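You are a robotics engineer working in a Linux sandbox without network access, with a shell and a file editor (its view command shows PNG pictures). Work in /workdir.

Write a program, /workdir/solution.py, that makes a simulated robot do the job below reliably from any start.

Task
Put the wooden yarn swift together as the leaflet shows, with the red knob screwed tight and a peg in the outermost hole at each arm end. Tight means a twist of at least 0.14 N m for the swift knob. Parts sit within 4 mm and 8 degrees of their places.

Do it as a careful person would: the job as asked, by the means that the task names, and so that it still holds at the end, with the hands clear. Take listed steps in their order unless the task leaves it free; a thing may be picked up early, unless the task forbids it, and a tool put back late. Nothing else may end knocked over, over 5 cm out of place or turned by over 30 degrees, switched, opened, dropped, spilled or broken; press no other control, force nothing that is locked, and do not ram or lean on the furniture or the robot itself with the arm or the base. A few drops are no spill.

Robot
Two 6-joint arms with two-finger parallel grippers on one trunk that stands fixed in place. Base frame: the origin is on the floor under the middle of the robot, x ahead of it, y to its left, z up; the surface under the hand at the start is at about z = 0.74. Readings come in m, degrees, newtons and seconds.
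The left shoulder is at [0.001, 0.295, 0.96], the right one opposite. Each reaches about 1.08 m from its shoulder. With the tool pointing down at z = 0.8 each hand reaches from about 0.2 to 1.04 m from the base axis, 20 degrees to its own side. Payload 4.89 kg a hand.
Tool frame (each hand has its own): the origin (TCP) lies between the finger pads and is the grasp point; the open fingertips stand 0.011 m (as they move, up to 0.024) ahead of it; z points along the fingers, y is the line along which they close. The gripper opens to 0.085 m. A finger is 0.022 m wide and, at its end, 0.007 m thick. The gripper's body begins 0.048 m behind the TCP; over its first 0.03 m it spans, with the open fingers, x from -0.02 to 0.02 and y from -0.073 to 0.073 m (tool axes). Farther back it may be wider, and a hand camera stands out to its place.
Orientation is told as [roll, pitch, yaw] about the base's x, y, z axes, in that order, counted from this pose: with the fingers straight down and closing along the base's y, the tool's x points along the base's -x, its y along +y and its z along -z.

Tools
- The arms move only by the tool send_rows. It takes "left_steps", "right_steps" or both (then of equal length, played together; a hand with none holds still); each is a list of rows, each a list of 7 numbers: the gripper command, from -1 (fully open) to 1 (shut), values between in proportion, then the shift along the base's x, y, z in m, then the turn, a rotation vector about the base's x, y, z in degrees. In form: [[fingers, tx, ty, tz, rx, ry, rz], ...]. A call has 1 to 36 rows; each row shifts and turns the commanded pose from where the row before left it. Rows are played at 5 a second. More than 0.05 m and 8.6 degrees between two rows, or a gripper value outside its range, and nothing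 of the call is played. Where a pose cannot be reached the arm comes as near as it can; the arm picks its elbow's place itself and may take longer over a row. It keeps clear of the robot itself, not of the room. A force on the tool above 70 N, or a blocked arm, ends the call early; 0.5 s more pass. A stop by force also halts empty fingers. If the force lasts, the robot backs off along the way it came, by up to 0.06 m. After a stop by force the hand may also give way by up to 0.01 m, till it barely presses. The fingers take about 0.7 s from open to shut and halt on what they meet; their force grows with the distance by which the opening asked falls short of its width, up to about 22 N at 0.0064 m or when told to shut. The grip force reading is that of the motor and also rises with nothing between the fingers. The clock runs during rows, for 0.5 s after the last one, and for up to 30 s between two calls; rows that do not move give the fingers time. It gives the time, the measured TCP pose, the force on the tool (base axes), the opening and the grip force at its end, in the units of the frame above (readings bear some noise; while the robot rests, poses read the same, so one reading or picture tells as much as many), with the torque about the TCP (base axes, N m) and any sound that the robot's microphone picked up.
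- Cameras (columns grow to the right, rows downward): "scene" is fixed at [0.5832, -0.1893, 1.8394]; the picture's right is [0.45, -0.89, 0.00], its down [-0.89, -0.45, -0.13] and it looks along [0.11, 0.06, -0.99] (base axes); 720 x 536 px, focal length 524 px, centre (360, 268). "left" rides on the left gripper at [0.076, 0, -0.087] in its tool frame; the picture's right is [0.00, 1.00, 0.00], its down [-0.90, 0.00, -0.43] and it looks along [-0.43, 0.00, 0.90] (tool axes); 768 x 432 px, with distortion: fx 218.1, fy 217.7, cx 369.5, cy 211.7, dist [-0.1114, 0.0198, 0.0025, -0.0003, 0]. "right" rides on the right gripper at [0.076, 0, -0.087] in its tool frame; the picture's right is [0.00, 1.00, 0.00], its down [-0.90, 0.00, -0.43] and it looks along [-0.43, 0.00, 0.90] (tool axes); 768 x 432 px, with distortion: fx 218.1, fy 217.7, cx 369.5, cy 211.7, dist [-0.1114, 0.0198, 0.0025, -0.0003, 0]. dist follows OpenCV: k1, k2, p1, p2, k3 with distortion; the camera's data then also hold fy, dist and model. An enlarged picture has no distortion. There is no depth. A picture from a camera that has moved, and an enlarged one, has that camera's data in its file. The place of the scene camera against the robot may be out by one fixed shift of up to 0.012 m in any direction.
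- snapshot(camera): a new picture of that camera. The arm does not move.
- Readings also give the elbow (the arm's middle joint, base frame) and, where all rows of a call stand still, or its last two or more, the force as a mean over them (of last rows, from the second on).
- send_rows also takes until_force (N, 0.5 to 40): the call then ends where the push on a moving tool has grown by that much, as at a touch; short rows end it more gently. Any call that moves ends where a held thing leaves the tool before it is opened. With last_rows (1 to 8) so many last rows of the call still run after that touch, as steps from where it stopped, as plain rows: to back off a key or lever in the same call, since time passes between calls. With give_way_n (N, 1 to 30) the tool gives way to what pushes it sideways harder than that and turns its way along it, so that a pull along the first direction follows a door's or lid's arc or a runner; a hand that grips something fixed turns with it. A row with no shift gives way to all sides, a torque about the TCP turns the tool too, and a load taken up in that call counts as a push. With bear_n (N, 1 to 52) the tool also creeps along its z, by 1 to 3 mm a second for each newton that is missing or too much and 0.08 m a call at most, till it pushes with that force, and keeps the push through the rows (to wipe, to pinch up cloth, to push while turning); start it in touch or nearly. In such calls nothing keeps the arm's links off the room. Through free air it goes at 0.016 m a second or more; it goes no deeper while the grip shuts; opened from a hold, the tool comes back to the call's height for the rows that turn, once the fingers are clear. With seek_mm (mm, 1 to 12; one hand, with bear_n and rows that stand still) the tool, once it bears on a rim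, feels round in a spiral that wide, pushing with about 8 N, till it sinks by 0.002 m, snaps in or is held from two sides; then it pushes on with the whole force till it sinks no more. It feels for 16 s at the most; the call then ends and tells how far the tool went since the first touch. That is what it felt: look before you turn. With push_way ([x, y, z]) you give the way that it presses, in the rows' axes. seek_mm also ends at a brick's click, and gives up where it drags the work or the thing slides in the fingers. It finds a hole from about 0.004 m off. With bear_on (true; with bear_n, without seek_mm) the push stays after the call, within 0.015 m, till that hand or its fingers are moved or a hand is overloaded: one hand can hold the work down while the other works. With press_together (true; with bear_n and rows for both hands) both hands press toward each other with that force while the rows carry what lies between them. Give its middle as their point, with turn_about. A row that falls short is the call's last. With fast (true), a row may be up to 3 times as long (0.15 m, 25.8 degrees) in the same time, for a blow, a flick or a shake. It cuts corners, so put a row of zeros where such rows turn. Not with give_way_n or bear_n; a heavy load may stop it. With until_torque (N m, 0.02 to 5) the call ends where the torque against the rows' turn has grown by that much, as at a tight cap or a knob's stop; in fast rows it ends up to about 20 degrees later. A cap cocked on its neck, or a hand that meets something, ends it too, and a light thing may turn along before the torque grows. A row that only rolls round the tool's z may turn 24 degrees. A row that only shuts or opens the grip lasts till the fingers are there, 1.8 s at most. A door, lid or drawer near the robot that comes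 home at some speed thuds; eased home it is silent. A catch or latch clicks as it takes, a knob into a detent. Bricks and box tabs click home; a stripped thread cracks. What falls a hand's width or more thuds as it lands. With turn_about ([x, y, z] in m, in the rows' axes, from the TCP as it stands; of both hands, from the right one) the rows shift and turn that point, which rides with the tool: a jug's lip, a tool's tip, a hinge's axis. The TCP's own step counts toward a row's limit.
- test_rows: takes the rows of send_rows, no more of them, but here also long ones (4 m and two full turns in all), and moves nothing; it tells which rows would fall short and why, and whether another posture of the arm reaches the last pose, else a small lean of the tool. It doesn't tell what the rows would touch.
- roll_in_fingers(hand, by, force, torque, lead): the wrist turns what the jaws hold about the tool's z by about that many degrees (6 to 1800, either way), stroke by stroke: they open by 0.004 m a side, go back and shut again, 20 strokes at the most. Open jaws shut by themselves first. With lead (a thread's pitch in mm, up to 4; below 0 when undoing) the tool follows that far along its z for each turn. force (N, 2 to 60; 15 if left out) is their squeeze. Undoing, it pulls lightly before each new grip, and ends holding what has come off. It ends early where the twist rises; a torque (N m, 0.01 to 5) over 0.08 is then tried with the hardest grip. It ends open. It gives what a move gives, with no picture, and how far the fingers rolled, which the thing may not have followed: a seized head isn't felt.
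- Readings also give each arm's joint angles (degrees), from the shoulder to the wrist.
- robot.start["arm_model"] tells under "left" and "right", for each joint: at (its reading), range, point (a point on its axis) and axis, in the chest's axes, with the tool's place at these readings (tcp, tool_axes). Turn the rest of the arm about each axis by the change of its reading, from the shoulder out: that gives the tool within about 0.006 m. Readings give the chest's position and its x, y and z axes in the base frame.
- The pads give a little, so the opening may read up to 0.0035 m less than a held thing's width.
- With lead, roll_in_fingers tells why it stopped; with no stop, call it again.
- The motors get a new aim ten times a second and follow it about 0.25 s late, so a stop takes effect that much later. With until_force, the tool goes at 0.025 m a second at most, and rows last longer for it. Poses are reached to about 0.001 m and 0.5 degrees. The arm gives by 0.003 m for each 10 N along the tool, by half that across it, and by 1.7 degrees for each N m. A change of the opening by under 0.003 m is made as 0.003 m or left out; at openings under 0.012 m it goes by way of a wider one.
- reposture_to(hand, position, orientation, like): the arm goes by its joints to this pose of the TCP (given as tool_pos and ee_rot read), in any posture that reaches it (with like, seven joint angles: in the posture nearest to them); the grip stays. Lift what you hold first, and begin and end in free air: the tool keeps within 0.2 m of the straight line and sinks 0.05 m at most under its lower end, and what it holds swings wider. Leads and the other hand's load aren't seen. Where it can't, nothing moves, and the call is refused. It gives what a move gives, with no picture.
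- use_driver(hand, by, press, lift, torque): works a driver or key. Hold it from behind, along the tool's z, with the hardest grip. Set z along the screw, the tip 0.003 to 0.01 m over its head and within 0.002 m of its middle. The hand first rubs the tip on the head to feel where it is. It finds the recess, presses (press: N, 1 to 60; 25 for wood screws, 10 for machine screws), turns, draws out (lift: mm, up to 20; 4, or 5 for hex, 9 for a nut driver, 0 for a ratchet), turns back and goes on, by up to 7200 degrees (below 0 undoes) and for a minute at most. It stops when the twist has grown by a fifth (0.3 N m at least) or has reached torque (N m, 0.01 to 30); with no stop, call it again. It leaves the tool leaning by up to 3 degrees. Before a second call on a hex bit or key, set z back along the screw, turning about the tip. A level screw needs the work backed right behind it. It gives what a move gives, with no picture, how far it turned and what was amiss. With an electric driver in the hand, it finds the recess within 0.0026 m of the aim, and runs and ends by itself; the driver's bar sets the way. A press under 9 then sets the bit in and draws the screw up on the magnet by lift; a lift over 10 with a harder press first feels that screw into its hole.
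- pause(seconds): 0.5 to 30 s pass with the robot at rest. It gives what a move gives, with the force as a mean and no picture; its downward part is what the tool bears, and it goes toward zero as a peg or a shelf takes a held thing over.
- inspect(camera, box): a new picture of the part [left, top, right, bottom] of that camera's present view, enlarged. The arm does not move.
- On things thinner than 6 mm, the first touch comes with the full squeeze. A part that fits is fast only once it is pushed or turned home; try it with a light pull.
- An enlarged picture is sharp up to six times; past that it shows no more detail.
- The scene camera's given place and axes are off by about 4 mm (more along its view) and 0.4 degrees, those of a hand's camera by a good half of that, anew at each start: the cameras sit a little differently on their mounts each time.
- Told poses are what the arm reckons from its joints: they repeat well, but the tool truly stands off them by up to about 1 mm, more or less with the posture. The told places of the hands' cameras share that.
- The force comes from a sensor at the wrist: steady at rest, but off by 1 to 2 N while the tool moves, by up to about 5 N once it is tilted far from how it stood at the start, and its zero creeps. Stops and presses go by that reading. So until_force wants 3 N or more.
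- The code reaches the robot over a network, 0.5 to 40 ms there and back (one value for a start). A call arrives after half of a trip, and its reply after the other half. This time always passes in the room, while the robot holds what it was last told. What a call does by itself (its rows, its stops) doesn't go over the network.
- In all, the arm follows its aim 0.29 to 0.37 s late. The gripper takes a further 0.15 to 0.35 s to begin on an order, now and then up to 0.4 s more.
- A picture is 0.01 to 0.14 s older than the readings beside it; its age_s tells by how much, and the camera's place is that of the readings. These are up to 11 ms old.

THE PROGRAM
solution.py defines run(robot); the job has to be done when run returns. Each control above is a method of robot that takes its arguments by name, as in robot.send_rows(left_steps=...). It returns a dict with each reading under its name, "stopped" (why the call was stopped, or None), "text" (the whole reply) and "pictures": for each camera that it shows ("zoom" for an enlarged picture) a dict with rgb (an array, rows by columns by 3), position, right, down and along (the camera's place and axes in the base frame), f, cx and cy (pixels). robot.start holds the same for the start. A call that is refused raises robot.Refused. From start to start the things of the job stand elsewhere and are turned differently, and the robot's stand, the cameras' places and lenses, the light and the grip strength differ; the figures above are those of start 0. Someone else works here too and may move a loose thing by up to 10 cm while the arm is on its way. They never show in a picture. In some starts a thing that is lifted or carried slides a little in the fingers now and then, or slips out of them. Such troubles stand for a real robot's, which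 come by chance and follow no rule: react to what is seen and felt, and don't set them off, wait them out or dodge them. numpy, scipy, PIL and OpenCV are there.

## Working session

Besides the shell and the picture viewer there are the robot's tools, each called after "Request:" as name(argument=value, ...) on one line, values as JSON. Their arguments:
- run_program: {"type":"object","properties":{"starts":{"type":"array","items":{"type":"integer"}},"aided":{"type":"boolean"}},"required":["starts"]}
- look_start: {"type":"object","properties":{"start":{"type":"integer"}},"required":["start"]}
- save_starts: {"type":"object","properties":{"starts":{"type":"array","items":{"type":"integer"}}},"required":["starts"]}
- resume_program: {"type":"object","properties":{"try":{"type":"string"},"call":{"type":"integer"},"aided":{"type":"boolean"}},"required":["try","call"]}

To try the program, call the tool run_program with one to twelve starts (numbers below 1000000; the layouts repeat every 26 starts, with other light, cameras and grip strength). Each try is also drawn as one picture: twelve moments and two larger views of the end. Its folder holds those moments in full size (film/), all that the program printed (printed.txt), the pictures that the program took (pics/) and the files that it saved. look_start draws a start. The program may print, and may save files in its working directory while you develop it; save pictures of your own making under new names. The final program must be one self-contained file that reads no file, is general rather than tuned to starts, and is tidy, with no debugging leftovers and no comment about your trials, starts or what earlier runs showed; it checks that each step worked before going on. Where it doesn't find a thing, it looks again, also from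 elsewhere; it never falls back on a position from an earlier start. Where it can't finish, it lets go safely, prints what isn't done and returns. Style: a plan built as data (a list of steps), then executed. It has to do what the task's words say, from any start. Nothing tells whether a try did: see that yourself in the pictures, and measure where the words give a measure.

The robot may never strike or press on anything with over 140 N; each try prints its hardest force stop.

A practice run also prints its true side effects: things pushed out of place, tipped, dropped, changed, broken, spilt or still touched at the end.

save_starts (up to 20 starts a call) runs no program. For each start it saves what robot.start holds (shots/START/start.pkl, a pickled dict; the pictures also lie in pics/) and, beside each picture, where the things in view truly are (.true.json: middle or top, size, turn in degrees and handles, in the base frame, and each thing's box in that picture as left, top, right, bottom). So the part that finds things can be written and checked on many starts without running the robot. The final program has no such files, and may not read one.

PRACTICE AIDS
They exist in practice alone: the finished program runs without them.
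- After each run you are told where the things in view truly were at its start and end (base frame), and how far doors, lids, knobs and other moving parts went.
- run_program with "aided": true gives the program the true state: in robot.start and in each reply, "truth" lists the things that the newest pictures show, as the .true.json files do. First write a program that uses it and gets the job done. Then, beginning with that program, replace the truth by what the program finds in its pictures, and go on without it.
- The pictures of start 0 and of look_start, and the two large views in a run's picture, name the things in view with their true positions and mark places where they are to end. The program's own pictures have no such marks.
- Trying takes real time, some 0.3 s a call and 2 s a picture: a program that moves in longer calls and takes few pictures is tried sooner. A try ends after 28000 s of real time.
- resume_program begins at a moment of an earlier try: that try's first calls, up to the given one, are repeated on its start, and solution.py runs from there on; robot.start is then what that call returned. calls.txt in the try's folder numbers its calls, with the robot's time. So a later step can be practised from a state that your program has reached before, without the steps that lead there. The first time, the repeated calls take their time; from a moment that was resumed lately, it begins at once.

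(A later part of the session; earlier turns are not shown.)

```bash
cd /workdir; cat src/d_map.py src/e_hand.py
```

```text
# ---------------------------------------------------------------- the table from above

class TableMap:
    """The table as wide pictures show it, redrawn from above, in colours relative to its top."""

    CELL = 2.5 * MM
    CORNER, CELLS = np.array([0.42, -0.92]), (360, 600)

    def __init__(self, views):
        self.views = views
        self.grid = np.moveaxis(np.indices(self.CELLS), 0, -1) * self.CELL + self.CORNER
        self.light, self.red, self.yellow = np.moveaxis(self.colours(TABLE + 15 * MM), -1, 0)
        self.top = self.find_top()

    def colours(self, height):
        """The hues at a height; each cell takes them from the nearest camera that sees it."""
        points = np.dstack([self.grid, np.full(self.CELLS, height)]).reshape(-1, 3)
        merged, nearest = np.full((len(points), 3), [-3.0, 0, 0]), np.full(len(points), np.inf)
        for view in self.views:
            distance = np.where(view.shows(points), np.linalg.norm(points - view.eye, axis=1), np.inf)
            colours = hues(view.sample(view.project(points), 0.8))
            near = colours[distance < 1.25 * distance.min()]
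            white = np.median(near[near[:, 0] > np.median(near[:, 0]) - 0.2], 0)
            merged[distance < nearest] = (colours - white)[distance < nearest]
            nearest = np.minimum(nearest, distance)
        return merged.reshape(*self.CELLS, 3).astype(np.float32)

    def find_top(self):
        """The table's front, right and left edge, as the x of the first and the y of the others."""
        light, red, yellow = np.moveaxis(self.colours(TABLE), -1, 0)
        plain = (light > -0.6) & (np.abs(red) < 0.17) & (np.abs(yellow) < 0.22)
        front = np.argmax(plain.mean(1) > 0.5 * plain.mean(1).max())
        across = np.flatnonzero(plain[front:front + 100].mean(0) > 0.5)
        return self.grid[front, 0, 0], self.grid[0, across[0], 1], self.grid[0, across[-1], 1]

    def inside(self, points):
        """How far points lie inside the table's edges."""
        front, right, left = self.top
        return np.min([points[..., 0] - front, points[..., 1] - right, left - points[..., 1]], 0)

    def mask(self, shape):
        """How much each cell looks like the stuff that a thing is made of."""
        light, red, yellow = self.light, self.red, self.yellow
        if shape is KNOB:
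            return ramp(red, 0.6, 0.9) * ramp(red - yellow, 0.4, 0.7)
        if shape is SPACER:
            return ramp(light, -0.6, -1.0) * ramp(red, 0.05, 0.18) * ramp(red, 0.7, 0.5) * ramp(yellow, 0.45, 0.3)
        if shape is WASHER:
            return ramp(yellow, 0.55, 0.85) * ramp(yellow - red, 0.2, 0.45)
        if shape is PEG:
            return ramp(light, -0.55, -0.3) * ramp(yellow, 0.12, 0.25) * ramp(red, 0.5, 0.35)
        if shape is RACK:
            return ramp(yellow, 0.25, 0.4) * ramp(yellow - red, -0.05, 0.1)
        return ramp(red, 0.3, 0.45) * ramp(red, 1.1, 0.9) * ramp(yellow - red, 0.1, 0.0) * ramp(light, -2.0, -1.7)

    def patches(self, shape, count, size=None, taken=()):
        """Level poses where a patch of a thing's colour and size stands out, the best first."""
        mask, cells = self.mask(shape), np.dstack([self.grid, np.full(self.CELLS, TABLE + 10 * MM)])
        mask = mask * (self.inside(self.grid) > -5 * MM)
        for other, pose in taken:
            mask = mask * (other.distance(pose, cells) > 4 * MM)
        length, width = (int(side / self.CELL) // 2 * 2 + 1 for side in (shape.size[:2] if size is None else size))
        rim = 5 if min(length, width) > 20 else 4
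        inside, ends, sides = np.zeros((3, length + 2 * rim + 4, width + 2 * rim + 8), np.float32)
        inside[rim + 3:-rim - 3, rim + 5:-rim - 5] = 1
        ends[:rim, rim + 4:-rim - 4] = ends[-rim:, rim + 4:-rim - 4] = 1
        sides[rim:-rim, :rim] = sides[rim:-rim, -rim:] = 1
        template = inside / inside.sum() - 0.3 * ends / ends.sum() - 0.6 * sides / sides.sum()
        span = int(np.hypot(*template.shape)) // 2 * 2 + 1
        best, yaws = np.full(self.CELLS, -1.0), np.zeros(self.CELLS)
        for yaw in [0] if length == width else range(0, 180, 3):
            spin = cv2.getRotationMatrix2D(tuple((np.array(template.shape[::-1]) - 1) / 2), yaw, 1)
            spin[:, 2] += (span - np.array(template.shape[::-1])) / 2
            score = cv2.filter2D(mask.astype(np.float32), -1, cv2.warpAffine(template, spin, (span, span)))
            yaws[score > best], best = yaw, np.maximum(best, score)
        found = []
        while len(found) < count and best.max() > 0.3:
            cell = np.unravel_index(best.argmax(), best.shape)
            pose = level(*self.grid[cell], TABLE, yaws[cell])
            found.append(pose)
            local = np.abs((self.grid - pose[:2, 3]) @ pose[:2, :2])
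            best[np.all(local < np.array([length * 0.6, width * 0.9]) * self.CELL, -1)] = -1
        return found

    def views_of(self, pose):
        """The pictures taken from near enough a place to show it well."""
        distances = np.array([np.linalg.norm(view.eye - pose[:3, 3]) for view in self.views])
        return [view for view, distance in zip(self.views, distances) if distance < 1.12 * distances.min()]

    def find_leaflet(self, scene):
        """The leaflet stands somewhere at the back and faces the robot."""
        fits = []
        for x, y in itertools.product((1.04, 0.96, 1.12, 1.2), (-0.16, -0.32, 0.0)):
            rough = search([scene, *self.views], LEAFLET, level(x, y, TABLE), (0.04, 0.08), 12)
            near, far = (locate(views, LEAFLET, rough, 20 * MM, 2, height=3) for views in (self.views, [scene]))
            fits.append(Fit(near.pose if apart(near.pose, far.pose) < 0.03 else far.pose,
                            (near.score + far.score) / 2, {}))
            if fits[-1].score > 0.75:
                break
        return max(fits, key=lambda fit: fit.score)


# ---------------------------------------------------------------- the hands

DOWN = np.diag([-1.0, 1.0, -1.0])
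WIDEST = 85 * MM


def tool_pose(position, yaw=0.0, lean=0.0):
    """The tool pointing down and leaning toward the yaw; its camera is on the side away from the yaw."""
    return pose_of(position, turn(UP * yaw) @ turn((0, -lean, 0)) @ DOWN)


class Hand:
    """One arm with its gripper and camera. It keeps track of the pose it was told and of what it holds."""

    def __init__(self, robot, name):
        self.robot, self.name = robot, name
        model = robot.start["arm_model"][name]
        points, axes = np.array(model["point"]), np.array(model["axis"])
        self.base = points[0] + robot.start["chest position"]
        self.sideways = (points[5] - points[0]) @ axes[1]
        self.span = np.linalg.norm(np.cross(np.diff(points[[1, 3, 4]], axis=0), axes[1]), axis=1).sum()
        self.wrist = abs((points[6] - points[5]) @ axes[5])
        self.length = abs((model["tcp"] - points[5]) @ axes[6])
        self.offset = np.zeros(3)
        self.read(robot.start)
        self.aim, self.opening = self.pose, WIDEST
        self.lens = View(robot.start["pictures"][name])
        self.camera, self.mount = inverse(self.pose) @ self.lens.told, np.eye(4)
        self.held, self.hold = None, None

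    def read(self, reply):
        angles = reply[f"{self.name}_ee_rot"]
        self.pose = pose_of(reply[f"{self.name}_tool_pos"] + self.offset,
                            Rotation.from_euler("xyz", angles, degrees=True).as_matrix() @ DOWN)
        self.width = reply[f"{self.name}_width"]
        self.push = reply[f"{self.name}_force"][2]
        self.twist = reply[f"{self.name}_torque"][2]

    def correct(self, mount, shift):
        """Take over how the camera sits on its mount and how far the arm's reckoning is out."""
        self.mount, self.offset = mount, self.offset + shift
        self.pose, self.aim = shifted(self.pose, shift), shifted(self.aim, shift)

    def posture(self, pose):
        """For a tool pose: the share of its span that the arm needs, its heading and the tool's spin from that."""
        centre = pose[:3, 3] - self.length * pose[:3, 2] - self.base
        heading = bearing(centre) - np.degrees(np.arcsin(np.clip(self.sideways / np.hypot(*centre[:2]), -1, 1)))
        across = along(heading + 90)
        outward = unit(np.cross(pose[:3, 2], across))
        joint = centre - self.sideways * across - self.wrist * outward
        return np.linalg.norm(joint) / self.span, heading, bearing(-outward @ pose[:3, :2])

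    def strain(self, pose):
        """How awkward a pose is for the arm; infinite where it is out of reach."""
        stretch, _, spin = self.posture(pose)
        if not 0.4 < stretch < 0.994 or abs(spin) > 170:
            return np.inf
        return 3 * ramp(stretch, 0.95, 0.994) ** 2 + (spin / 170) ** 2

    def drawn_in(self, pose):
        """The pose, brought toward the arm's base as far as is needed to reach it."""
        while self.posture(pose)[0] > 0.996:
            pose = shifted(pose, along(self.posture(pose)[1]) * -MM)
        return pose

    def between(self, start, end, pace, turn_pace=8):
        """Poses on the way from one pose to another; the wrist never turns through its dead angle."""
        ends = []
        for pose in (start, end):
            _, heading, spin = self.posture(pose)
            lean = turn_between(turn(UP * (heading + spin)) @ DOWN, pose[:3, :3])
            ends.append(np.concatenate([pose[:3, 3], lean, [heading + spin]]))
        change = ends[1] - ends[0]
        count = max(np.linalg.norm(change[:3]) / pace, (np.linalg.norm(change[3:6]) + abs(change[6])) / turn_pace, 1)
        return [pose_of(v[:3], turn(v[3:6]) @ turn(UP * v[6]) @ DOWN)
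                for v in np.linspace(*ends, int(np.ceil(count)) + 1)[1:]]

    def play(self, poses, **options):
        """Send the rows that lead through the poses. Returns why the arm stopped early, if it did."""
        fingers = 1 - 2 * self.opening / WIDEST
        for first in range(0, len(poses), 36):
            path = [self.aim, *poses[first:first + 36]]
            rows = [[float(value) for value in (fingers, *(b - a)[:3, 3], *turn_between(a[:3, :3], b[:3, :3]))]
                    for a, b in zip(path, path[1:])]
            reply = self.robot.send_rows(**{f"{self.name}_steps": rows}, **options)
            self.read(reply)
            astray = np.linalg.norm((self.pose - path[-1])[:3, 3]) > 2.5 * MM
            self.aim = self.pose if reply["stopped"] or astray else path[-1]
            self.check_hold()
            if reply["stopped"]:
                return reply["stopped"]
        return None

    def check_hold(self):
        if self.held and self.width < self.held.shape.size[1] - 7 * MM:
            lost, self.held = self.held, None
            lost.pose = self.pose @ self.hold
            raise Trouble(f"the {lost.name} slipped out of the fingers")

    def move(self, *targets, pace=40 * MM):
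        """Go through free air and come to rest."""
        for way in (targets, targets[-1:]):
            stops = [self.aim, *way]
            path = [self.drawn_in(pose) for a, b in zip(stops, stops[1:]) for pose in self.between(a, b, pace)]
            stopped = self.play(path + path[-1:] * 2)
            if stopped:
                break
            if np.linalg.norm((self.pose - path[-1])[:3, 3]) < 2.5 * MM:
                return
        raise Trouble(f"the {self.name} hand did not get where it was sent ({stopped})")

    def sink(self, height, pace, force=4.0):
        """Go slowly straight down until the TCP is at a height, or to a touch. Returns whether there was one."""
        target = raised(self.aim, height - self.aim[2, 3])
        return self.play(self.between(self.aim, target, pace), until_force=force) is not None

    def press(self, poses, force, **options):
        """Go through some poses while pressing straight down."""
        return self.play(poses, bear_n=force, push_way=[0, 0, -1], **options)

    def roll(self, angle):
        """Turn what stands between the fingers, stroke by stroke. Returns whether it began to resist."""
        reply = self.robot.roll_in_fingers(hand=self.name, by=angle, force=15, torque=0.07, lead=PITCH / MM)
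        self.read(reply)
        self.aim, self.opening = self.pose, self.width
        return reply["stopped"] is not None

    def swing(self, axis, angle, step):
        """Poses that turn the tool clockwise about an upright line through a point."""
        centre = pose_of(axis)
        return [centre @ level(0, 0, 0, -yaw) @ inverse(centre) @ self.aim for yaw in np.arange(0, angle + step / 2, step)]

    def settle(self, target, point=(0, 0, 0), play=0.4 * MM):
        """Put a point of the tool right where a pose has it. Coming from one side makes the joints' friction repeat."""
        aside = UP * 5 * MM + along(self.posture(target)[1] + 90) * 2.5 * MM
        for gain in (1, 1, 0.7, 0.5):
            self.aim = shifted(self.aim, gain * (apply(self.pose, point) - apply(self.aim, point)))
            self.play([shifted(target, aside * share) for share in (1, 1, 1, 0.5, 0, 0)])
            if np.linalg.norm((apply(self.pose, point) - apply(target, point))[:2]) < play:
                break
        self.aim = raised(self.aim, (self.pose - self.aim)[2, 3])

    def set_opening(self, opening):
        self.opening = min(opening, WIDEST)
        self.play([self.aim])

    def view(self, picture):
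        view = View({**picture, "position": picture["position"] + self.offset}, self.mount)
        view.tool = view.told @ inverse(self.camera)
        view.blockers.append((gripper_shape(self.width), view.tool))
        return view

    def overview(self):
        return self.view(self.robot.snapshot(camera=self.name)["pictures"][self.name])

    def close_up(self, points):
        """An enlarged picture of the region round some points."""
        pixels = self.lens.project(points, self.pose @ self.camera @ self.mount)
        low, high = np.clip(pixels.min(0), 0, self.lens.size), np.clip(pixels.max(0), 0, self.lens.size)
        half = np.minimum(np.maximum((high - low) / 2 + 6, (64, 36)), self.lens.size / 2)
        middle = np.clip((low + high) / 2, half, self.lens.size - half)
        box = [int(round(value)) for value in (*(middle - half), *(middle + half))]
        return self.view(self.robot.inspect(camera=self.name, box=box)["pictures"]["zoom"])
```

```bash
cd /workdir; cat src/f_bench.py src/g_looking.py
```

```text
# ---------------------------------------------------------------- what is where

class Thing:
    def __init__(self, name, shape):
        self.name, self.shape = name, shape
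        self.pose, self.seated, self.racked = None, False, False


def twins(shape, pose):
    """The poses in which a thing looks the same as in this one."""
    return [pose @ level(0, 0, 0, yaw) for yaw in range(0, 360, 10 if shape.round else 180)]


def middle_of(shape, pose, margin=0.0):
    """Points round the part of a thing that a close-up has to show."""
    half = np.minimum(shape.size[:2] / 2, 0.11 if shape is RACK else 0.03) + margin
    return apply(pose, list(itertools.product((-half[0], half[0]), (-half[1], half[1]), (0, shape.height))))


class Bench:
    """The table, the things on it and the room between them."""

    def __init__(self):
        kit = [("rack", RACK), ("lower arm", LOWER_ARM), ("upper arm", UPPER_ARM), ("cross foot", CROSS_FOOT),
               ("pin foot", PIN_FOOT), ("knob", KNOB), ("spacer", SPACER), ("leaflet", LEAFLET)]
        self.things = [Thing(*entry) for entry in kit + [("washer", WASHER)] * 2 + [("peg", PEG)] * 4]
        self.map = None

    def one(self, shape):
        return next(thing for thing in self.things if thing.shape is shape)

    def besides(self, *left_out):
        """Shape and pose of each thing whose place is known, except these."""
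        return [(thing.shape, thing.pose) for thing in self.things if thing.pose is not None and thing not in left_out]

    def near(self, pose, *left_out):
        """The things that may show beside or in front of something at a pose."""
        return [(shape, place) for shape, place in self.besides(*left_out) if shape.distance(place, pose[:3, 3]) < 0.13]

    def shift(self, things, old, new):
        """Things that move as one went from an old pose to a new one."""
        for thing in things:
            thing.pose = new @ inverse(old) @ thing.pose

    def swift(self):
        return [thing for thing in self.things if thing.seated]

    def rotor(self):
        """The arms and what stands on them."""
        return [thing for thing in self.swift() if thing.pose[2, 3] > TABLE + 48 * MM]

    def gap(self, balls, *left_out):
        """The least distance between some balls and the things."""
        middle = balls[:, :3].mean(0)
        extent = np.linalg.norm(balls[:, :3] - middle, axis=1).max() + 0.1
        return min([0.05] + [np.min(shape.distance(pose, balls[:, :3]) - balls[:, 3])
                             for shape, pose in self.besides(*left_out) if shape.distance(pose, middle) < extent])

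    def room(self, tool, opening, *left_out):
        """How near the gripper comes to anything. Its fingertips may go right down to the table."""
        balls = gripper_hull(opening)
        balls[:, :3] = apply(tool, balls[:, :3])
        above = balls[:, 2] - balls[:, 3] - TABLE
        return min(self.gap(balls, *left_out), above[balls[:, 3] > 0].min() - 5 * MM) if above.min() > 0 else 0.0

    def room_for(self, thing, pose):
        """How near a carried thing comes to anything else."""
        points = apply(pose, thing.shape.hull())
        return min(self.gap(np.pad(points, ((0, 0), (0, 1))), thing), points[:, 2].min() - TABLE)


# ---------------------------------------------------------------- ways to grip

HOVER = 45 * MM

# The tool's pose in the thing's axes, the opening of the fingers on it, and how awkward that is.
Grip = namedtuple("Grip", "tool width cost")

# The height at which the pads meet a thing, how far the fingertips reach below that, and the least height of the tips.
PADS = {SPACER: (14, 9, 3), KNOB: (15, 8, 3), WASHER: (1.5, 3, -4), PEG: (74, 23.5, 0)}


def pitched_grip(shape, lean, pads, offset=0.0):
    """A grip across the thing's y, with the tool leaning about the line along which the fingers close."""
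    height, depth, lowest = np.array(pads) * MM
    slope = np.radians(abs(lean))
    depth = min(depth, (height - lowest - 11 * MM * np.sin(slope)) / np.cos(slope))
    tool = nudge(tool_pose((offset, 0, height), 0, lean), (0, 0, depth - reach_of_fingers(shape.size[1]), 0, 0, 0))
    return Grip(tool, shape.size[1], abs(lean) / 12)


def grips_of(shape, loose=False):
    """The grips with which a thing can be put on the swift or, if loose, merely be moved."""
    if shape.round:
        steepest = {WASHER: 10, KNOB: 35 if loose else 0}.get(shape, 35)
        leans = [lean for lean in (0, 10, -10, 18, -18, 26, -26, 35, -35) if abs(lean) <= steepest and (lean >= 0 or shape is not PEG)]
        return [pitched_grip(shape, lean, PADS[shape]) for lean in leans]
    pads = (shape.height / MM / 2 + 2, shape.height / MM / 2 - 2, 3)
    ways = [(35, 0), (35, 12), (35, -12)] + [(-38, 0), (-38, 15), (-38, 28), (38, -28)] * loose
    return [pitched_grip(shape, lean, pads, offset * MM) for offset, lean in ways]


def presses_on(shape):
    """Ways to set both fingertips on top of a thing, so as to slide it."""
    opening = 12 * MM if shape.round else 60 * MM
    for lean, twist in itertools.product((0, 18, 32, -32, -45, -55), (0, 12, -12)):
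        tool = tool_pose((0, 0, 0), 90 + twist, lean)
        corner = apply(tool, (np.sign(lean) * 11 * MM, 0, reach_of_fingers(opening) + MM))
        yield Grip(shifted(tool, UP * shape.height - corner), opening, abs(lean) / 20 + abs(twist) / 12)


Stance = namedtuple("Stance", "cost pose opening")


def best_stance(bench, hand, thing, poses, tool, width, lift=HOVER):
    """Of several poses for a thing, the one where the hand has most reach and room, and the opening to use."""
    strains = [hand.strain(pose @ tool) + hand.strain(raised(pose @ tool, lift)) for pose in poses]
    best = Stance(np.inf, None, None)
    for index in np.argsort(strains):
        if strains[index] >= best.cost:
            break
        low = poses[index] @ tool
        for margin in np.array([7, 4.5, 2.5]) * MM:
            opening = width + 2 * margin
            room = min(bench.room(raised(low, height), gap, thing)
                       for height, gap in ((0, width), (0, opening), (0.02, opening), (0.045, opening)))
            cost = strains[index] + 6 * ramp(min(room, margin), 7 * MM, 0) ** 2 + ramp(room, 15 * MM, 0)
            if room > 1.5 * MM and cost < best.cost:
                best = Stance(cost, poses[index], opening)
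            if room > margin:
                break
    return best


# ---------------------------------------------------------------- where to build

def footprint_gap(shape, pose, points):
    """The distance, seen from above, from points to a thing."""
    if shape.round:
        return np.linalg.norm(points[..., :2] - apply(pose, UP * shape.height / 2)[:2], axis=-1) - shape.size[0] / 2
    local = (points[..., :2] - pose[:2, 3]) @ pose[:2, :2]
    if shape is LEAFLET:
        local = local - (LEAFLET.size[0] / 2, 0)
    return np.linalg.norm(np.maximum(np.abs(local) - shape.size[:2] / 2, 0), axis=-1)


def spine(shape, places, yaw=0.0):
    """For places (x, y, yaw), points along the middle line of a thing that lies there."""
    half = (shape.size[0] - shape.size[1]) / 2 + 6 * MM * (not shape.round)
    angles = np.radians(places[:, 2] + yaw)
    steps = np.linspace(-half, half, 1 + int(half / 0.012))
    return places[:, None, :2] + steps[:, None] * np.stack([np.cos(angles), np.sin(angles)], 1)[:, None]


def overreach(hand, points, reach):
    """How much farther than so far from the arm's base some points lie."""
    return np.linalg.norm(points[..., :2] - hand.base[:2], axis=-1) - reach


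def places_on(bench, step, yaws):
    front, right, left = bench.map.top
    return np.array(list(itertools.product(np.arange(front, front + 0.42, step), np.arange(right, left, step), yaws)))


def choose_site(bench, hands):
    """The best spots to build on, each with the loose things that would be in the way there."""
    foot, rack = bench.one(PIN_FOOT), bench.one(RACK)
    places = np.vstack([[*foot.pose[:2, 3], yaw_of(foot.pose)], places_on(bench, 0.01, np.arange(0, 180, 7.5))])
    far = np.max([overreach(hand, places, 0.85) for hand in hands], 0)
    moved = (np.arange(len(places)) > 0)[far < 0.035]
    places, far = places[far < 0.035], far[far < 0.035]
    bars = [(shape, spine(shape, places, yaw)) for shape, yaw in YAWS.items()]
    pegger = min(hands, key=lambda hand: overreach(hand, rack.pose[:3, 3], 0))
    farthest = np.max([overreach(pegger, points, 0.90).max(1) for _, points in bars[2:]], 0)
    inside = np.min([bench.map.inside(points).min(1) - shape.size[1] / 2 for shape, points in bars[:2]], 0)
    costs = 1.0 * moved + 2 * ramp(far, 0, 0.035) ** 2 + 3 * ramp(farthest, 0, 0.13) + 2 * ramp(inside, 0.05, 0.01) ** 2
    costs[(farthest > 0.13) | (inside < 0.008)] = np.inf
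    blocked = {}
    earlier = {CROSS_FOOT: 1, SPACER: 2, LOWER_ARM: 2, UPPER_ARM: 3, KNOB: 4, RACK: 4, LEAFLET: 4}
    for thing in (thing for thing in bench.things if thing.shape in earlier):
        gap = np.min([footprint_gap(thing.shape, thing.pose, points).min(1) - shape.size[1] / 2
                      for shape, points in bars[:earlier[thing.shape]]], 0)
        least = 0.03 if thing.shape in (RACK, LEAFLET) else 0.018
        crowding = 1.5 * ramp(gap, least + 0.035, least) ** 2
        blocked[thing] = gap < least
        costs += np.where(blocked[thing], np.inf if thing.shape in (RACK, LEAFLET) else 4 - thing.shape.round, crowding)
    return [(level(*places[i, :2], TABLE, places[i, 2]), [thing for thing in blocked if blocked[thing][i]])
            for i in np.argsort(costs)[:400:10] if np.isfinite(costs[i])]


def outline_at(site, thing):
    """The bars of the swift that a loose thing has to keep out of the way of."""
    count = 4 if thing.shape in (KNOB, WASHER, PEG) else 3 if thing.shape is UPPER_ARM else 2
    return [(shape, site @ level(0, 0, 0, yaw)) for shape, yaw in list(YAWS.items())[:count]]


def free_spots(bench, hands, thing, kept_free):
    """Places to put a thing down, away from other things and from what is kept free, the handiest first."""
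    shape = thing.shape
    places = places_on(bench, 0.015, [0] if shape.round else np.arange(0, 180, 10))
    places = places[np.min([overreach(hand, places, 0.86) for hand in hands], 0) < 0]
    points = spine(shape, places)
    gap = np.min([footprint_gap(*other, points).min(1) for other in bench.besides(thing) + kept_free], 0) - shape.size[1] / 2
    inside = bench.map.inside(points).min(1) - shape.size[1] / 2
    costs = 3 * ramp(gap, 0.06, 0.02) ** 2 + 2 * ramp(inside, 0.06, 0.01) ** 2 \
        + 3 * np.linalg.norm(places[:, :2] - thing.pose[:2, 3], axis=1)
    costs[(gap < 0.02) | (inside < 0.01)] = np.inf
    return [level(*places[i, :2], TABLE, places[i, 2]) for i in np.argsort(costs)[:60:6] if np.isfinite(costs[i])]


def slides_of(bench, hands, thing):
    """Straight shifts that bring a far thing near, the best first, each with the things that lie in its way."""
    shape, found = thing.shape, []
    for way, length in itertools.product(range(100, 270, 10), np.arange(0.02, 0.25, 0.01)):
        places = np.array([[*(thing.pose[:3, 3] + along(way) * step)[:2], yaw_of(thing.pose)]
                           for step in np.arange(0.01, length + MM, 0.01)])
        far = min(overreach(hand, places[-1], 0.89) for hand in hands)
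        if far < 0.025:
            gaps = {other: footprint_gap(other.shape, other.pose, spine(shape, places)).min() - shape.size[1] / 2
                    for other in bench.things if other.pose is not None and other is not thing and not other.racked}
            blockers = [other for other, gap in gaps.items() if gap < 8 * MM]
            if not any(other.seated or other.shape in (RACK, LEAFLET) for other in blockers):
                crowding = sum(ramp(gap, 0.03, 8 * MM) for gap in gaps.values())
                found.append((10 * length + ramp(far, 0, 0.025) + crowding + 2 * len(blockers), along(way) * length, blockers))
    return [entry[1:] for entry in sorted(found, key=lambda entry: entry[0])]


# ---------------------------------------------------------------- moving about and looking

# The bar of the same size that has its notch on top.
NOTCHED = {LOWER_ARM: LOWER_ARM, UPPER_ARM: LOWER_ARM, PIN_FOOT: PIN_FOOT, CROSS_FOOT: PIN_FOOT}

# Where the hand cameras look the table over from: x, y for the left, y for the right, z, yaw for the left.
LOOKOUTS = [(0.63, 0.14, -0.40, 1.17, 0), (0.70, 0.24, -0.50, 1.13, -25), (0.66, 0.05, -0.31, 1.10, 20)]

# Views that show up a camera's mount: the tool's spin and lean, where in the picture the bar lies, and how far off.
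CHECK_VIEWS = [(0, 0, 0, -0.3, 0.17), (-100, 0, 0.8, -0.6, 0.15), (0, -25, -0.8, 0, 0.2), (0, 25, -0.8, -0.6, 0.15),
               (100, 25, 0.8, -0.6, 0.15), (100, -25, 0.8, 0, 0.2)]

PARKED = {"left": (0.50, 0.52, 1.05), "right": (0.50, -0.68, 1.05)}


class Looker:
    """Moves the hands about over the bench and finds out where things are."""

    def __init__(self, robot):
        self.robot, self.bench = robot, Bench()
        self.hands = [Hand(robot, name) for name in ("left", "right")]

    def room_on_way(self, hand, path):
        """How near the gripper and its load come to anything along a path."""
        rooms = [self.bench.room(pose, max(hand.opening, hand.width), hand.held) for pose in path]
        if hand.held:
            rooms += [self.bench.room_for(hand.held, pose @ hand.hold) for pose in path]
        return min(rooms)

    def travel(self, hand, target):
        """Rise no higher than is needed to pass over things, cross, and come down to the target."""
        for other in self.hands:
            if other is not hand and apart(target, pose_of(PARKED[hand.name])) > 0:
                self.park(other)
        self.cross(hand, target)

    def cross(self, hand, target):
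        for floor in min(hand.aim[2, 3], target[2, 3]) + np.arange(0, 0.25, 0.012):
            start, end = (raised(pose, max(0.0, floor - pose[2, 3])) for pose in (hand.aim, target))
            start, end = (hand.drawn_in(pose) for pose in (start, end))
            if self.room_on_way(hand, [start, *hand.between(start, end, 12 * MM, 3)]) > 14 * MM:
                break
        hand.move(start, end, target, pace=(25 if hand.held else 45) * MM)

    def park(self, hand):
        place = tool_pose(PARKED[hand.name])
        if apart(hand.aim, place) > 0.02:
            self.cross(hand, place)

    def look_over(self, lookout):
        """Map the table from a pair of wide pictures."""
        x, *ys, z, yaw = lookout
        for hand, y, side in zip(self.hands, ys, (1, -1)):
            if (hand.aim[1, 3] - y) * side < -0.05:
                self.park(hand)
        for hand, y, side in zip(self.hands, ys, (1, -1)):
            tool = tool_pose((0, 0, 0), side * yaw, 10)
            hand.opening = WIDEST
            self.cross(hand, shifted(tool, np.array((x, y, z)) - (tool @ hand.camera)[:3, 3]))
        table = TableMap([hand.overview() for hand in self.hands])
        if self.bench.map:
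            table.top = self.bench.map.top
        self.bench.map = table

    def verify(self, thing, guess):
        """Fit a thing to the wide pictures near a guess, and judge that by a close-up."""
        shape, others = thing.shape, self.bench.near(guess, thing)
        wide = self.bench.map.views_of(guess)
        rough = locate(wide, shape, guess, 14 * MM, 0 if shape.round else 4, 3, others)
        if rough.score < 0.2:
            return rough
        hand = min(self.hands, key=lambda hand: apart(hand.pose, guess))
        view = hand.close_up(middle_of(shape, rough.pose, 15 * MM))
        fit = locate([view], shape, rough.pose, 4 * MM, 0 if shape.round else 1, 3, others)
        score = (rough.score + 2 * fit.score) / 3
        if shape in NOTCHED:
            lips = marks_of([view], NOTCHED[shape], fit.pose, others).marks.get("lip", 0.0)
            score *= 1 - 0.5 * (ramp(lips, 0.5, 0.2) if shape is NOTCHED[shape] else ramp(lips, 0.2, 0.5))
        return Fit(level(*fit.pose[:2, 3], TABLE, yaw_of(fit.pose)), score, fit.marks)

    def find(self, thing):
        """Look for a loose thing where it last was and then wherever its colour shows."""
        guesses = [] if thing.pose is None else [level(*thing.pose[:2, 3], TABLE, yaw_of(thing.pose))]
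        thing.pose = None
        guesses += self.bench.map.patches(thing.shape, 3, taken=self.bench.besides())
        best = Fit(None, 0.0, {})
        for guess in guesses:
            if thing.shape is RACK and guess[0, 0] < 0:
                guess = guess @ level(0, 0, 0, 180)
            best = max(best, self.verify(thing, guess), key=lambda fit: fit.score)
            if best.score > 0.62:
                break
        thing.pose = best.pose if best.score > 0.45 else None

    def find_rack(self):
        """What stands in the rack goes along with it."""
        rack = self.bench.one(RACK)
        before = rack.pose
        self.find(rack)
        if rack.pose is None:
            rack.pose = before
        elif before is None:
            for shape, places in ((PEG, RACK_PEGS), (WASHER, RACK_WASHERS)):
                for thing, place in zip((thing for thing in self.bench.things if thing.shape is shape), places):
                    thing.pose, thing.racked = rack.pose @ place, True
        else:
            self.bench.shift([thing for thing in self.bench.things if thing.racked], before, rack.pose)

    def fit_body(self, views, things, reach, turn_reach):
        """Fit some parts of the swift as one body. Returns whether they show."""
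        base = self.bench.one(PIN_FOOT).pose
        body = group(base, [(thing.shape, thing.pose) for thing in things])
        fit = locate(views, body, base, reach, turn_reach, 1.0, self.bench.near(base, *things))
        if fit.score > 0.35:
            self.bench.shift(things, base, level(*fit.pose[:2, 3], TABLE, yaw_of(fit.pose)))
        return fit.score > 0.35

    def fit_swift(self, views, reach, turn_reach):
        """Fit what has been put together; its arms can turn against its feet."""
        swift, rotor = self.bench.swift(), self.bench.rotor()
        found = self.fit_body(views, swift, reach, turn_reach)
        if found and rotor:
            for things in (rotor, [thing for thing in swift if thing not in rotor]):
                self.fit_body(views, things, MM, turn_reach + 8)
        return found

    def survey(self):
        """Find everything, from further lookouts if something does not show from the first."""
        bench = self.bench
        wanted = [thing for thing in bench.things if not thing.seated and thing.shape is not LEAFLET]
        for lookout in LOOKOUTS:
            self.look_over(lookout)
            if bench.one(LEAFLET).pose is None:
                bench.one(LEAFLET).pose = bench.map.find_leaflet(View(self.robot.start["pictures"]["scene"])).pose
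            if bench.swift():
                views = bench.map.views_of(bench.one(PIN_FOOT).pose)
                self.fit_swift(views, 12 * MM, 4) or self.fit_swift(views, 0.11, 30)
            for thing in wanted:
                if thing.shape is RACK:
                    self.find_rack()
                elif not thing.racked:
                    self.find(thing)
            wanted = [thing for thing in wanted if thing.pose is None]
            if not wanted:
                return
        raise Stuck(f"the {wanted[0].name} is nowhere to be seen")

    def check_camera(self, hand, thing):
        """Work out how a camera sits on its mount, and how high its arm takes the table to be, from views of a bar."""
        middle = apply(thing.pose, UP * thing.shape.height)
        heading, views = hand.posture(tool_pose(middle))[1], []
        for spin, lean, *sight, distance in CHECK_VIEWS:
            tool = tool_pose((0, 0, 0), heading + spin, lean)
            tool = shifted(tool, middle - apply(tool @ hand.camera, unit(np.array([*sight, 1])) * distance))
            while self.bench.room(tool, WIDEST) < 20 * MM:
                tool = raised(tool, 15 * MM)
            if np.isfinite(hand.strain(tool)):
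                self.travel(hand, tool)
                views.append(hand.close_up(middle_of(thing.shape, thing.pose, 8 * MM)))
        mount, fits = calibrate(views, thing.shape, thing.pose, self.bench.near(thing.pose, thing))
        if sum(fit.score > 0.6 for fit in fits) < 4:
            raise Trouble(f"the {thing.name} did not show well enough to check the {hand.name} camera")
        hand.correct(mount, UP * (TABLE - fits[0].pose[2, 3]))

    def check_cameras(self):
        bars = [self.bench.one(shape) for shape in (LOWER_ARM, UPPER_ARM, CROSS_FOOT)]
        for hand in self.hands:
            self.check_camera(hand, min(bars, key=lambda bar: abs(overreach(hand, bar.pose[:3, 3], 0.6))))

    def look_at(self, hand, thing, reach=12 * MM):
        """Find a thing in a close-up near its last known place. Returns whether it is there."""
        shape, others = thing.shape, self.bench.near(thing.pose, thing)
        view = hand.close_up(middle_of(shape, thing.pose, reach))
        fit = locate([view], shape, thing.pose, reach, 0 if shape.round else 3, 1.0, others)
        if fit.score > 0.45:
            thing.pose = fit.pose
        return fit.score > 0.45

    def measure_hold(self, hand):
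        """See how the held thing sits between the pads: it can slide and tip there, but hardly twist."""
        thing = hand.held
        shape, guess = thing.shape, hand.pose @ hand.hold
        points = middle_of(shape, guess, 5 * MM) if shape is not PEG else apply(guess, PEG.hull()[:32] * (2, 2, 1))
        view = hand.close_up(points)
        guess, others = view.tool @ hand.hold, self.bench.near(guess, thing)
        spread = np.array([5, 0.5, 2.5, 0.8, 5, 0 if shape.round else 0.8])
        fit = refine([view], shape, guess, spread, 2.5 * MM, others)
        if fit.score < 0.7:
            slid = search([view], shape, guess, (15 * MM, 1.5 * MM), 0, others)
            fit = max(fit, refine([view], shape, slid, spread, 3 * MM, others), key=lambda fit: fit.score)
        if abs((inverse(guess) @ fit.pose)[2, 3]) < 1.5 * MM:
            tipped = not shape.round or slant(inverse(guess) @ fit.pose) > 3
            fit = refine([view], shape, fit.pose, spread * (1, 1, 0, tipped, tipped, 1), 1.5 * MM, others, prior=guess)
        if fit.score > 0.4:
            hand.hold = inverse(view.tool) @ fit.pose
        thing.pose = hand.pose @ hand.hold
        return fit.score > 0.4
```

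```bash
cd /workdir; cat src/h_steps.py src/i_plan.py
```

```text
# ---------------------------------------------------------------- picking up and putting down

class Handler(Looker):
    """Moves loose things about on the table."""

    def __init__(self, robot):
        super().__init__(robot)
        self.site = None

    def stance_at(self, hand, thing, goal, hold):
        poses = twins(thing.shape, raised(goal, 5 * MM if thing.shape is WASHER else 0))
        lift = max(HOVER, TABLE + PIN.height + 15 * MM - goal[2, 3])
        return best_stance(self.bench, hand, thing, poses, inverse(hold), thing.shape.size[1], lift)

    def choose_grip(self, things, goal, loose):
        """The hand, thing and grip with which picking up and, if there is a goal, putting there go most easily."""
        best, shape = (np.inf,), things[0].shape
        for grip in sorted(grips_of(shape, loose), key=lambda grip: grip.cost):
            for hand, thing in itertools.product(self.hands, things):
                if grip.cost >= best[0]:
                    break
                start = best_stance(self.bench, hand, thing, twins(shape, thing.pose), grip.tool, grip.width)
                cost = grip.cost + start.cost
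                if cost < best[0] and goal is not None:
                    cost += self.stance_at(hand, thing, goal, inverse(grip.tool)).cost
                best = min(best, (cost, hand, thing, grip, start), key=lambda entry: entry[0])
        return best[1:]

    def approach(self, hand, thing, grip, stance, lift=HOVER):
        """Look at a thing from above it and line the fingers up. Returns the pose that they have to sink to."""
        twin = inverse(thing.pose) @ stance.pose
        hand.opening = max(stance.opening, thing.shape.size[1] + 30 * MM)
        self.travel(hand, raised(stance.pose @ grip.tool, lift))
        if not self.look_at(hand, thing):
            thing.racked = False
            raise Trouble(f"the {thing.name} is not where it was")
        thing.pose = level(*thing.pose[:2, 3], stance.pose[2, 3], yaw_of(thing.pose)) @ twin
        hand.opening = stance.opening
        hand.settle(raised(thing.pose @ grip.tool, lift - 10 * MM), play=0.6 * MM)
        return thing.pose @ grip.tool

    def take(self, hand, thing, grip, stance):
        """Grip a thing and lift it clear."""
        if hand.sink(self.approach(hand, thing, grip, stance)[2, 3], 3.5 * MM, 5):
            raise Trouble(f"the fingers met something beside the {thing.name}")
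        hand.set_opening(0.0)
        if abs(hand.width - grip.width) > 3 * MM:
            hand.set_opening(stance.opening)
            raise Trouble(f"the fingers did not close on the {thing.name} as they should")
        hand.held, thing.racked = thing, False
        hand.hold = inverse(raised(grip.tool, (hand.pose - thing.pose @ grip.tool)[2, 3]))
        hand.move(raised(hand.aim, (30 if thing.shape is PEG else 15) * MM), pace=8 * MM)

    def let_go(self, hand, opening):
        """Open the fingers and rise clear of what they held."""
        thing, hand.held = hand.held, None
        thing.pose = hand.pose @ hand.hold
        hand.set_opening(opening)
        hand.move(raised(hand.aim, HOVER), pace=10 * MM)

    def put_down(self, hand, spot):
        thing = hand.held
        stance = self.stance_at(hand, thing, spot, hand.hold)
        self.travel(hand, raised(stance.pose, 35 * MM) @ inverse(hand.hold))
        self.measure_hold(hand)
        tool = stance.pose @ inverse(hand.hold)
        hand.move(raised(tool, 35 * MM))
        hand.sink(tool[2, 3] + 8 * MM, 4 * MM) or hand.sink(tool[2, 3] - 4 * MM, 1.5 * MM)
        if (hand.pose - tool)[2, 3] > 8 * MM:
            raise Trouble(f"something is in the way of the {thing.name}")
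        self.let_go(hand, stance.opening)
        thing.pose = stance.pose
        if not self.look_at(hand, thing):
            raise Trouble(f"the {thing.name} does not lie as it should")

    def lay(self, thing, spots):
        """Move a thing to the first of some spots on the table that can be managed."""
        self.draw_near(thing)
        for spot in spots:
            way = self.choose_grip([thing], spot, loose=True)
            if way:
                self.take(*way)
                return self.put_down(way[0], spot)
        raise Trouble(f"there is no way to move the {thing.name}")

    def lay_aside(self, thing):
        self.lay(thing, free_spots(self.bench, self.hands, thing, outline_at(self.site, thing)))

    def choose_slide(self, thing):
        """A shift that brings a far thing near, what is in its way, and the hand and press that can do it."""
        ways = [(hand, press, best_stance(self.bench, hand, thing, twins(thing.shape, thing.pose), press.tool,
                                          press.width, 25 * MM))
                for hand, press in itertools.product(self.hands, presses_on(thing.shape))]
        ways = sorted((way for way in ways if way[2].pose is not None), key=lambda way: way[1].cost + way[2].cost)
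        for (shift, blockers), (hand, press, stance) in itertools.product(slides_of(self.bench, self.hands, thing), ways):
            path = [shifted(stance.pose, shift * share) @ press.tool for share in np.linspace(1, 0, 12)]
            if all(np.isfinite(hand.strain(pose)) and self.bench.room(pose, press.width, thing, *blockers) > 6 * MM
                   for pose in path):
                return shift, blockers, hand, press, stance._replace(opening=press.width)
        raise Trouble(f"the {thing.name} lies out of reach")

    def draw_near(self, thing):
        """If a thing lies too far off to grip well, slide it nearer with the fingertips on top of it."""
        way = self.choose_grip([thing], None, loose=True)
        if way and way[2].cost + way[3].cost < 3 or min(overreach(hand, thing.pose[:3, 3], 0.9) for hand in self.hands) < 0:
            return
        shift, blockers, hand, press, stance = self.choose_slide(thing)
        lane = [(thing.shape, shifted(thing.pose, shift * share)) for share in np.linspace(0, 1, 8)]
        for blocker in blockers:
            self.lay(blocker, free_spots(self.bench, self.hands, blocker, lane))
        height = self.approach(hand, thing, press, stance, 25 * MM)[2, 3]
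        if not hand.sink(height - 6 * MM, 1.5 * MM) or hand.pose[2, 3] > height + 6 * MM:
            raise Trouble(f"the fingertips missed the {thing.name}")
        hand.press([hand.aim] * 8 + hand.between(hand.aim, shifted(hand.aim, shift), 6 * MM), 9)
        thing.pose, hand.opening = shifted(thing.pose, shift), WIDEST
        hand.move(raised(hand.aim, HOVER), pace=10 * MM)
        if not self.look_at(hand, thing, 20 * MM):
            raise Trouble(f"the {thing.name} did not slide along")


# ---------------------------------------------------------------- building

TIGHT = 0.14


class Worker(Handler):
    """Puts the parts on the swift."""

    def place_of(self, seat):
        """Where a part belongs, by what has been put together so far."""
        carrier = self.bench.one(seat.on).pose
        return level(*apply(carrier, (seat.out, 0, 0))[:2], TABLE + seat.height, yaw_of(carrier) + seat.yaw)

    def take_for(self, seat):
        """Pick up a part for a seat. One that cannot be gripped suitably is first brought to a better spot."""
        things = [thing for thing in self.bench.things if thing.shape is seat.shape and not thing.seated]
        way = self.choose_grip(things, self.place_of(seat), loose=False)
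        if not way:
            self.lay_aside(things[0])
            way = self.choose_grip(things, self.place_of(seat), loose=False)
        if not way:
            raise Trouble(f"the {things[0].name} cannot be gripped where it lies")
        self.take(*way)
        return way[0]

    def look_past_load(self, hand, tool, target):
        """Go near a tool pose, to where the camera sees a target point past the held thing."""
        marks = target + np.vstack([ring(9 * MM)[0][::4] * 9 * MM, UP * -8 * MM])
        ahead = along(bearing(-tool[:3, 0]))
        for forward, sideways in ((0, 0), (45, 0), (0, 45), (0, -45), (45, 45), (45, -45), (25, 0), (-30, 55), (-30, -55)):
            pose = shifted(tool, (ahead * forward + np.cross(UP, ahead) * sideways) * MM)
            eye = (pose @ hand.camera)[:3, 3]
            hidden = gripper_shape(hand.width).hides(pose, marks, eye) | hand.held.shape.hides(pose @ hand.hold, marks, eye)
            if not hidden.any() and np.isfinite(hand.strain(pose)) and self.room_on_way(hand, [pose]) > 8 * MM:
                return self.travel(hand, pose)
        self.travel(hand, tool)

    def sight_hole(self, hand, seat):
        """Fit the end of an arm to a close-up. Returns the picture and the place of the hole."""
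        arm, mouth = self.bench.one(seat.on), raised(self.place_of(seat), seat.entry)
        view = hand.close_up(middle_of(WASHER, mouth, 30 * MM))
        end = arm.pose @ level(seat.out, 0, 0)
        fit = locate([view], group(end, [(arm.shape, arm.pose)]), end, 14 * MM, 4, 0.5, self.bench.near(mouth, arm))
        if fit.score < 0.4:
            raise Trouble("the end of the arm is not where it was")
        self.bench.shift(self.bench.rotor(), end, level(*fit.pose[:2, 3], end[2, 3], yaw_of(fit.pose)))
        return view, fit.pose[:2, 3]

    def sight_pin(self, hand):
        """Fit the swift and then its pin to a close-up. Returns the picture and the place of the pin."""
        foot = self.bench.one(PIN_FOOT)
        top = max(thing.pose[2, 3] + thing.shape.height for thing in self.bench.swift())
        view = hand.close_up(np.vstack([middle_of(SPACER, level(*foot.pose[:2, 3], top - SPACER.height), 20 * MM),
                                        apply(foot.pose, PIN.hull()[-8:] * (4, 4, 1))]))
        if not self.fit_swift([view], 8 * MM, 3):
            raise Trouble("the swift is not where it was")
        fit = refine([view], PIN, foot.pose, (1, 1, 0.3, 0, 0, 0), 1.2 * MM, self.bench.near(foot.pose, foot))
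        return view, (fit.pose if fit.score > 0.4 else foot.pose)[:2, 3]

    def sight_seat(self, hand, seat):
        """A close-up of a seat, and where exactly a part has to sit by that picture."""
        view, place = self.sight_hole(hand, seat) if seat.out else self.sight_pin(hand)
        return view, level(*place, TABLE + seat.height, yaw_of(self.place_of(seat)))

    def line_up(self, hand, seat):
        """Bring the held part just over its seat. Returns the tool's pose with the part seated, and the stance."""
        thing, goal = hand.held, self.place_of(seat)
        stance = self.stance_at(hand, thing, goal, hand.hold)
        if stance.pose is None:
            raise Trouble(f"the {thing.name} sits badly in the fingers")
        yaw, clear = yaw_of(stance.pose), seat.entry + seat.notch + (22 if thing.shape is PEG else 14) * MM
        mouth = goal[:3, 3] + UP * (seat.entry + seat.notch)
        self.look_past_load(hand, raised(level(*goal[:3, 3], yaw), clear) @ inverse(hand.hold), mouth)
        self.measure_hold(hand)
        _, seen = self.sight_seat(hand, seat)
        yaw += 0 if thing.shape.round else wrap(yaw_of(seen) - yaw, 180)
        tool = level(*seen[:3, 3], yaw) @ inverse(hand.hold)
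        hand.move(raised(tool, clear), pace=10 * MM)
        hand.settle(raised(tool, seat.entry + 4 * MM), apply(hand.hold, UP * seat.notch))
        return tool, stance

    def lower(self, hand, tool, seat):
        """Feel the held part down toward its seat, going on after a mere catch. Returns how far above it it rests."""
        for height, pace in ((seat.entry - 5 * MM, 1.2 * MM), (seat.notch + 4 * MM, 3 * MM), (-3 * MM, 1.2 * MM)):
            while (before := (hand.pose - tool)[2, 3]) > height and hand.sink(tool[2, 3] + height, pace):
                left = (hand.pose - tool)[2, 3]
                if not 2 * MM < left < min(before - MM, seat.entry - 3 * MM):
                    return left
        return (hand.pose - tool)[2, 3]

    def fit_on(self, hand, seat):
        """Lower the held part into its seat, feeling for the hole if need be. Returns as line_up does."""
        for _ in range(3):
            tool, stance = self.line_up(hand, seat)
            left = self.lower(hand, tool, seat)
            for _ in range(2):
                if 5.5 * MM < left < seat.entry + 4 * MM:
                    hand.press([hand.aim] * 3, 5, seek_mm=4)
                    left = self.lower(hand, tool, seat)
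            if left < 5.5 * MM:
                return tool, stance
            hand.move(raised(hand.aim, seat.entry + 14 * MM - left), pace=6 * MM)
        raise Trouble(f"the {hand.held.name} does not go into its place")

    def confirm(self, hand, thing, seat):
        """Check with a close-up that a part sits in its seat, all the way down."""
        thing.pose, thing.seated = raised(thing.pose, TABLE + seat.height - thing.pose[2, 3]), False
        view, place = self.sight_seat(hand, seat)
        place = place @ level(0, 0, 0, 180 * (abs(wrap(yaw_of(thing.pose) - yaw_of(place))) > 90))
        spread = (0.4, 0.4, 5, 3, 3, 0) if thing.shape is PEG else (0.5, 0.5, 5, 0, 0, 0 if thing.shape.round else 3)
        fit = max((refine([view], thing.shape, raised(place, lift), spread, 3 * MM, self.bench.near(place, thing), place)
                   for lift in (0, 5 * MM, 10 * MM)), key=lambda fit: fit.score)
        if fit.score < 0.45 or (fit.pose - place)[2, 3] > 2.8 * MM:
            raise Trouble(f"the {thing.name} is not in its place")
        thing.pose, thing.seated = level(*place[:3, 3], yaw_of(fit.pose)), True

    # ------------------------------------------------------------ the kinds of step

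    def gather(self):
        """Bring the parts that lie too far off within reach."""
        for shape in (*YAWS, SPACER, KNOB):
            self.draw_near(self.bench.one(shape))

    def make_room(self):
        """Choose where to build and move aside what lies there."""
        for site, blockers in choose_site(self.bench, self.hands):
            if all(free_spots(self.bench, self.hands, thing, outline_at(site, thing)) for thing in blockers):
                self.site = site
                for thing in sorted(blockers, key=lambda thing: thing.shape.round):
                    self.lay_aside(thing)
                return
        raise Stuck("there is no room to build the swift")

    def set_foot(self):
        foot = self.bench.one(PIN_FOOT)
        if apart(foot.pose, self.site) > 5 * MM or abs(wrap(yaw_of(foot.pose) - yaw_of(self.site), 180)) > 3:
            self.lay(foot, [self.site])
        foot.seated = True

    def put_on(self, seat):
        hand = self.take_for(seat)
        thing = hand.held
        _, stance = self.fit_on(hand, seat)
        self.let_go(hand, stance.opening)
        self.confirm(hand, thing, seat)

    def start_knob(self, seat):
        """Set the knob on the pin and give it half a turn under a light push, so that its thread takes."""
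        hand = self.take_for(seat)
        knob = hand.held
        tool, stance = self.line_up(hand, seat)
        hand.sink(tool[2, 3], 1.2 * MM)
        if (hand.pose - tool)[2, 3] > seat.entry - 2.5 * MM:
            hand.press([hand.aim] * 3, 4, seek_mm=4)
        if not 4 * MM < (hand.pose - tool)[2, 3] < seat.entry - 2.5 * MM:
            raise Trouble("the knob does not go on the pin")
        angle = min(180, hand.posture(hand.aim)[2] + 160)
        hand.press(hand.swing((hand.pose @ hand.hold)[:3, 3], angle, 8), 3)
        self.let_go(hand, stance.opening)
        knob.seated = True

    def wrench(self, hand):
        """Grip the knob hard and turn it on by small steps. Returns the greatest twist that was felt."""
        slack, twists = hand.twist, []
        hand.set_opening(0.0)
        while len(twists) < 8 and sum(twist > TIGHT * 1.3 for twist in twists) < 2:
            hand.press([hand.aim] * 2 + hand.swing(hand.aim[:3, 3], 4, 1), 2.5)
            twists.append(hand.twist - slack)
        hand.set_opening(50 * MM)
        return sorted(twists)[-2]

    def tighten(self, seat):
        """Run the knob down its thread, twist it tight and check that it has come all the way down."""
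        knob = self.bench.one(KNOB)
        hand, _, grip, stance = self.choose_grip([knob], None, loose=False)
        tool = self.approach(hand, knob, grip, stance)
        hand.sink(tool[2, 3], 3.5 * MM, 5)
        for _ in range(6):
            resists = hand.roll(1080)
            hand.move(raised(tool, (hand.pose - tool)[2, 3]))
            if resists and self.wrench(hand) > TIGHT * 1.1:
                hand.move(raised(tool, HOVER), pace=10 * MM)
                return self.confirm(hand, knob, seat)
        raise Trouble("the knob does not get tight")

    def put_peg(self, seats):
        """Fill the free hole that is farthest off, so that no peg stands in the way of a later one."""
        pegs = [thing.pose for thing in self.bench.swift() if thing.shape is PEG]
        free = [seat for seat in seats if all(apart(self.place_of(seat), peg) > 0.05 for peg in pegs)]
        seat = max(free, key=lambda seat: self.place_of(seat)[0, 3])
        hand = self.take_for(seat)
        peg = hand.held
        tool, stance = self.fit_on(hand, seat)
        for k in range(8):
            hand.play([raised(hand.aim, -z * MM) for z in (1, 2, 3, 3)])
            if hand.push > 15: break
        hand.move(raised(hand.aim, (tool - hand.pose)[2, 3] + 3 * MM), pace=3 * MM)
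        self.let_go(hand, stance.opening)
        self.confirm(hand, peg, seat)


# ---------------------------------------------------------------- the plan

# A part's seat: the part that carries it, how far out on that, how it is turned against it, the height of its
# underside over the table, how far it travels from entering to sitting, and how deep its notch has to mesh.
Seat = namedtuple("Seat", "shape on out yaw height entry notch")


def on_pin(shape, height, on=PIN_FOOT, yaw=0, notch=0):
    return Seat(shape, on, 0.0, yaw, height * MM, PIN.height - (height + notch) * MM, notch * MM)


OUTER_HOLES = [Seat(PEG, arm, out * MM, 0, 51 * MM, 16 * MM, 0.0) for arm in (LOWER_ARM, UPPER_ARM) for out in (190, -190)]

PLAN = [
    ("find the parts", Worker.survey),
    ("check the cameras", Worker.check_cameras),
    ("gather the parts", Worker.gather),
    ("make room", Worker.make_room),
    ("set out the foot with the pin", Worker.set_foot),
    ("lay the cross foot over it", Worker.put_on, on_pin(CROSS_FOOT, 0, yaw=90, notch=12)),
    ("put on the spacer", Worker.put_on, on_pin(SPACER, 24)),
    ("put on the first washer", Worker.put_on, on_pin(WASHER, 46)),
    ("put on the lower arm", Worker.put_on, on_pin(LOWER_ARM, 49, yaw=45)),
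    ("lay the upper arm over it", Worker.put_on, on_pin(UPPER_ARM, 49, on=LOWER_ARM, yaw=90, notch=9)),
    ("put on the second washer", Worker.put_on, on_pin(WASHER, 67)),
    ("set the knob on the pin", Worker.start_knob, on_pin(KNOB, 70.5)),
    ("screw the knob tight", Worker.tighten, on_pin(KNOB, 70.5)),
    *((f"put in the {nth} peg", Worker.put_peg, OUTER_HOLES) for nth in ("first", "second", "third", "fourth")),
]


def run(robot):
    worker = Worker(robot)
    for name, action, *details in PLAN:
        action(worker, *details)
```

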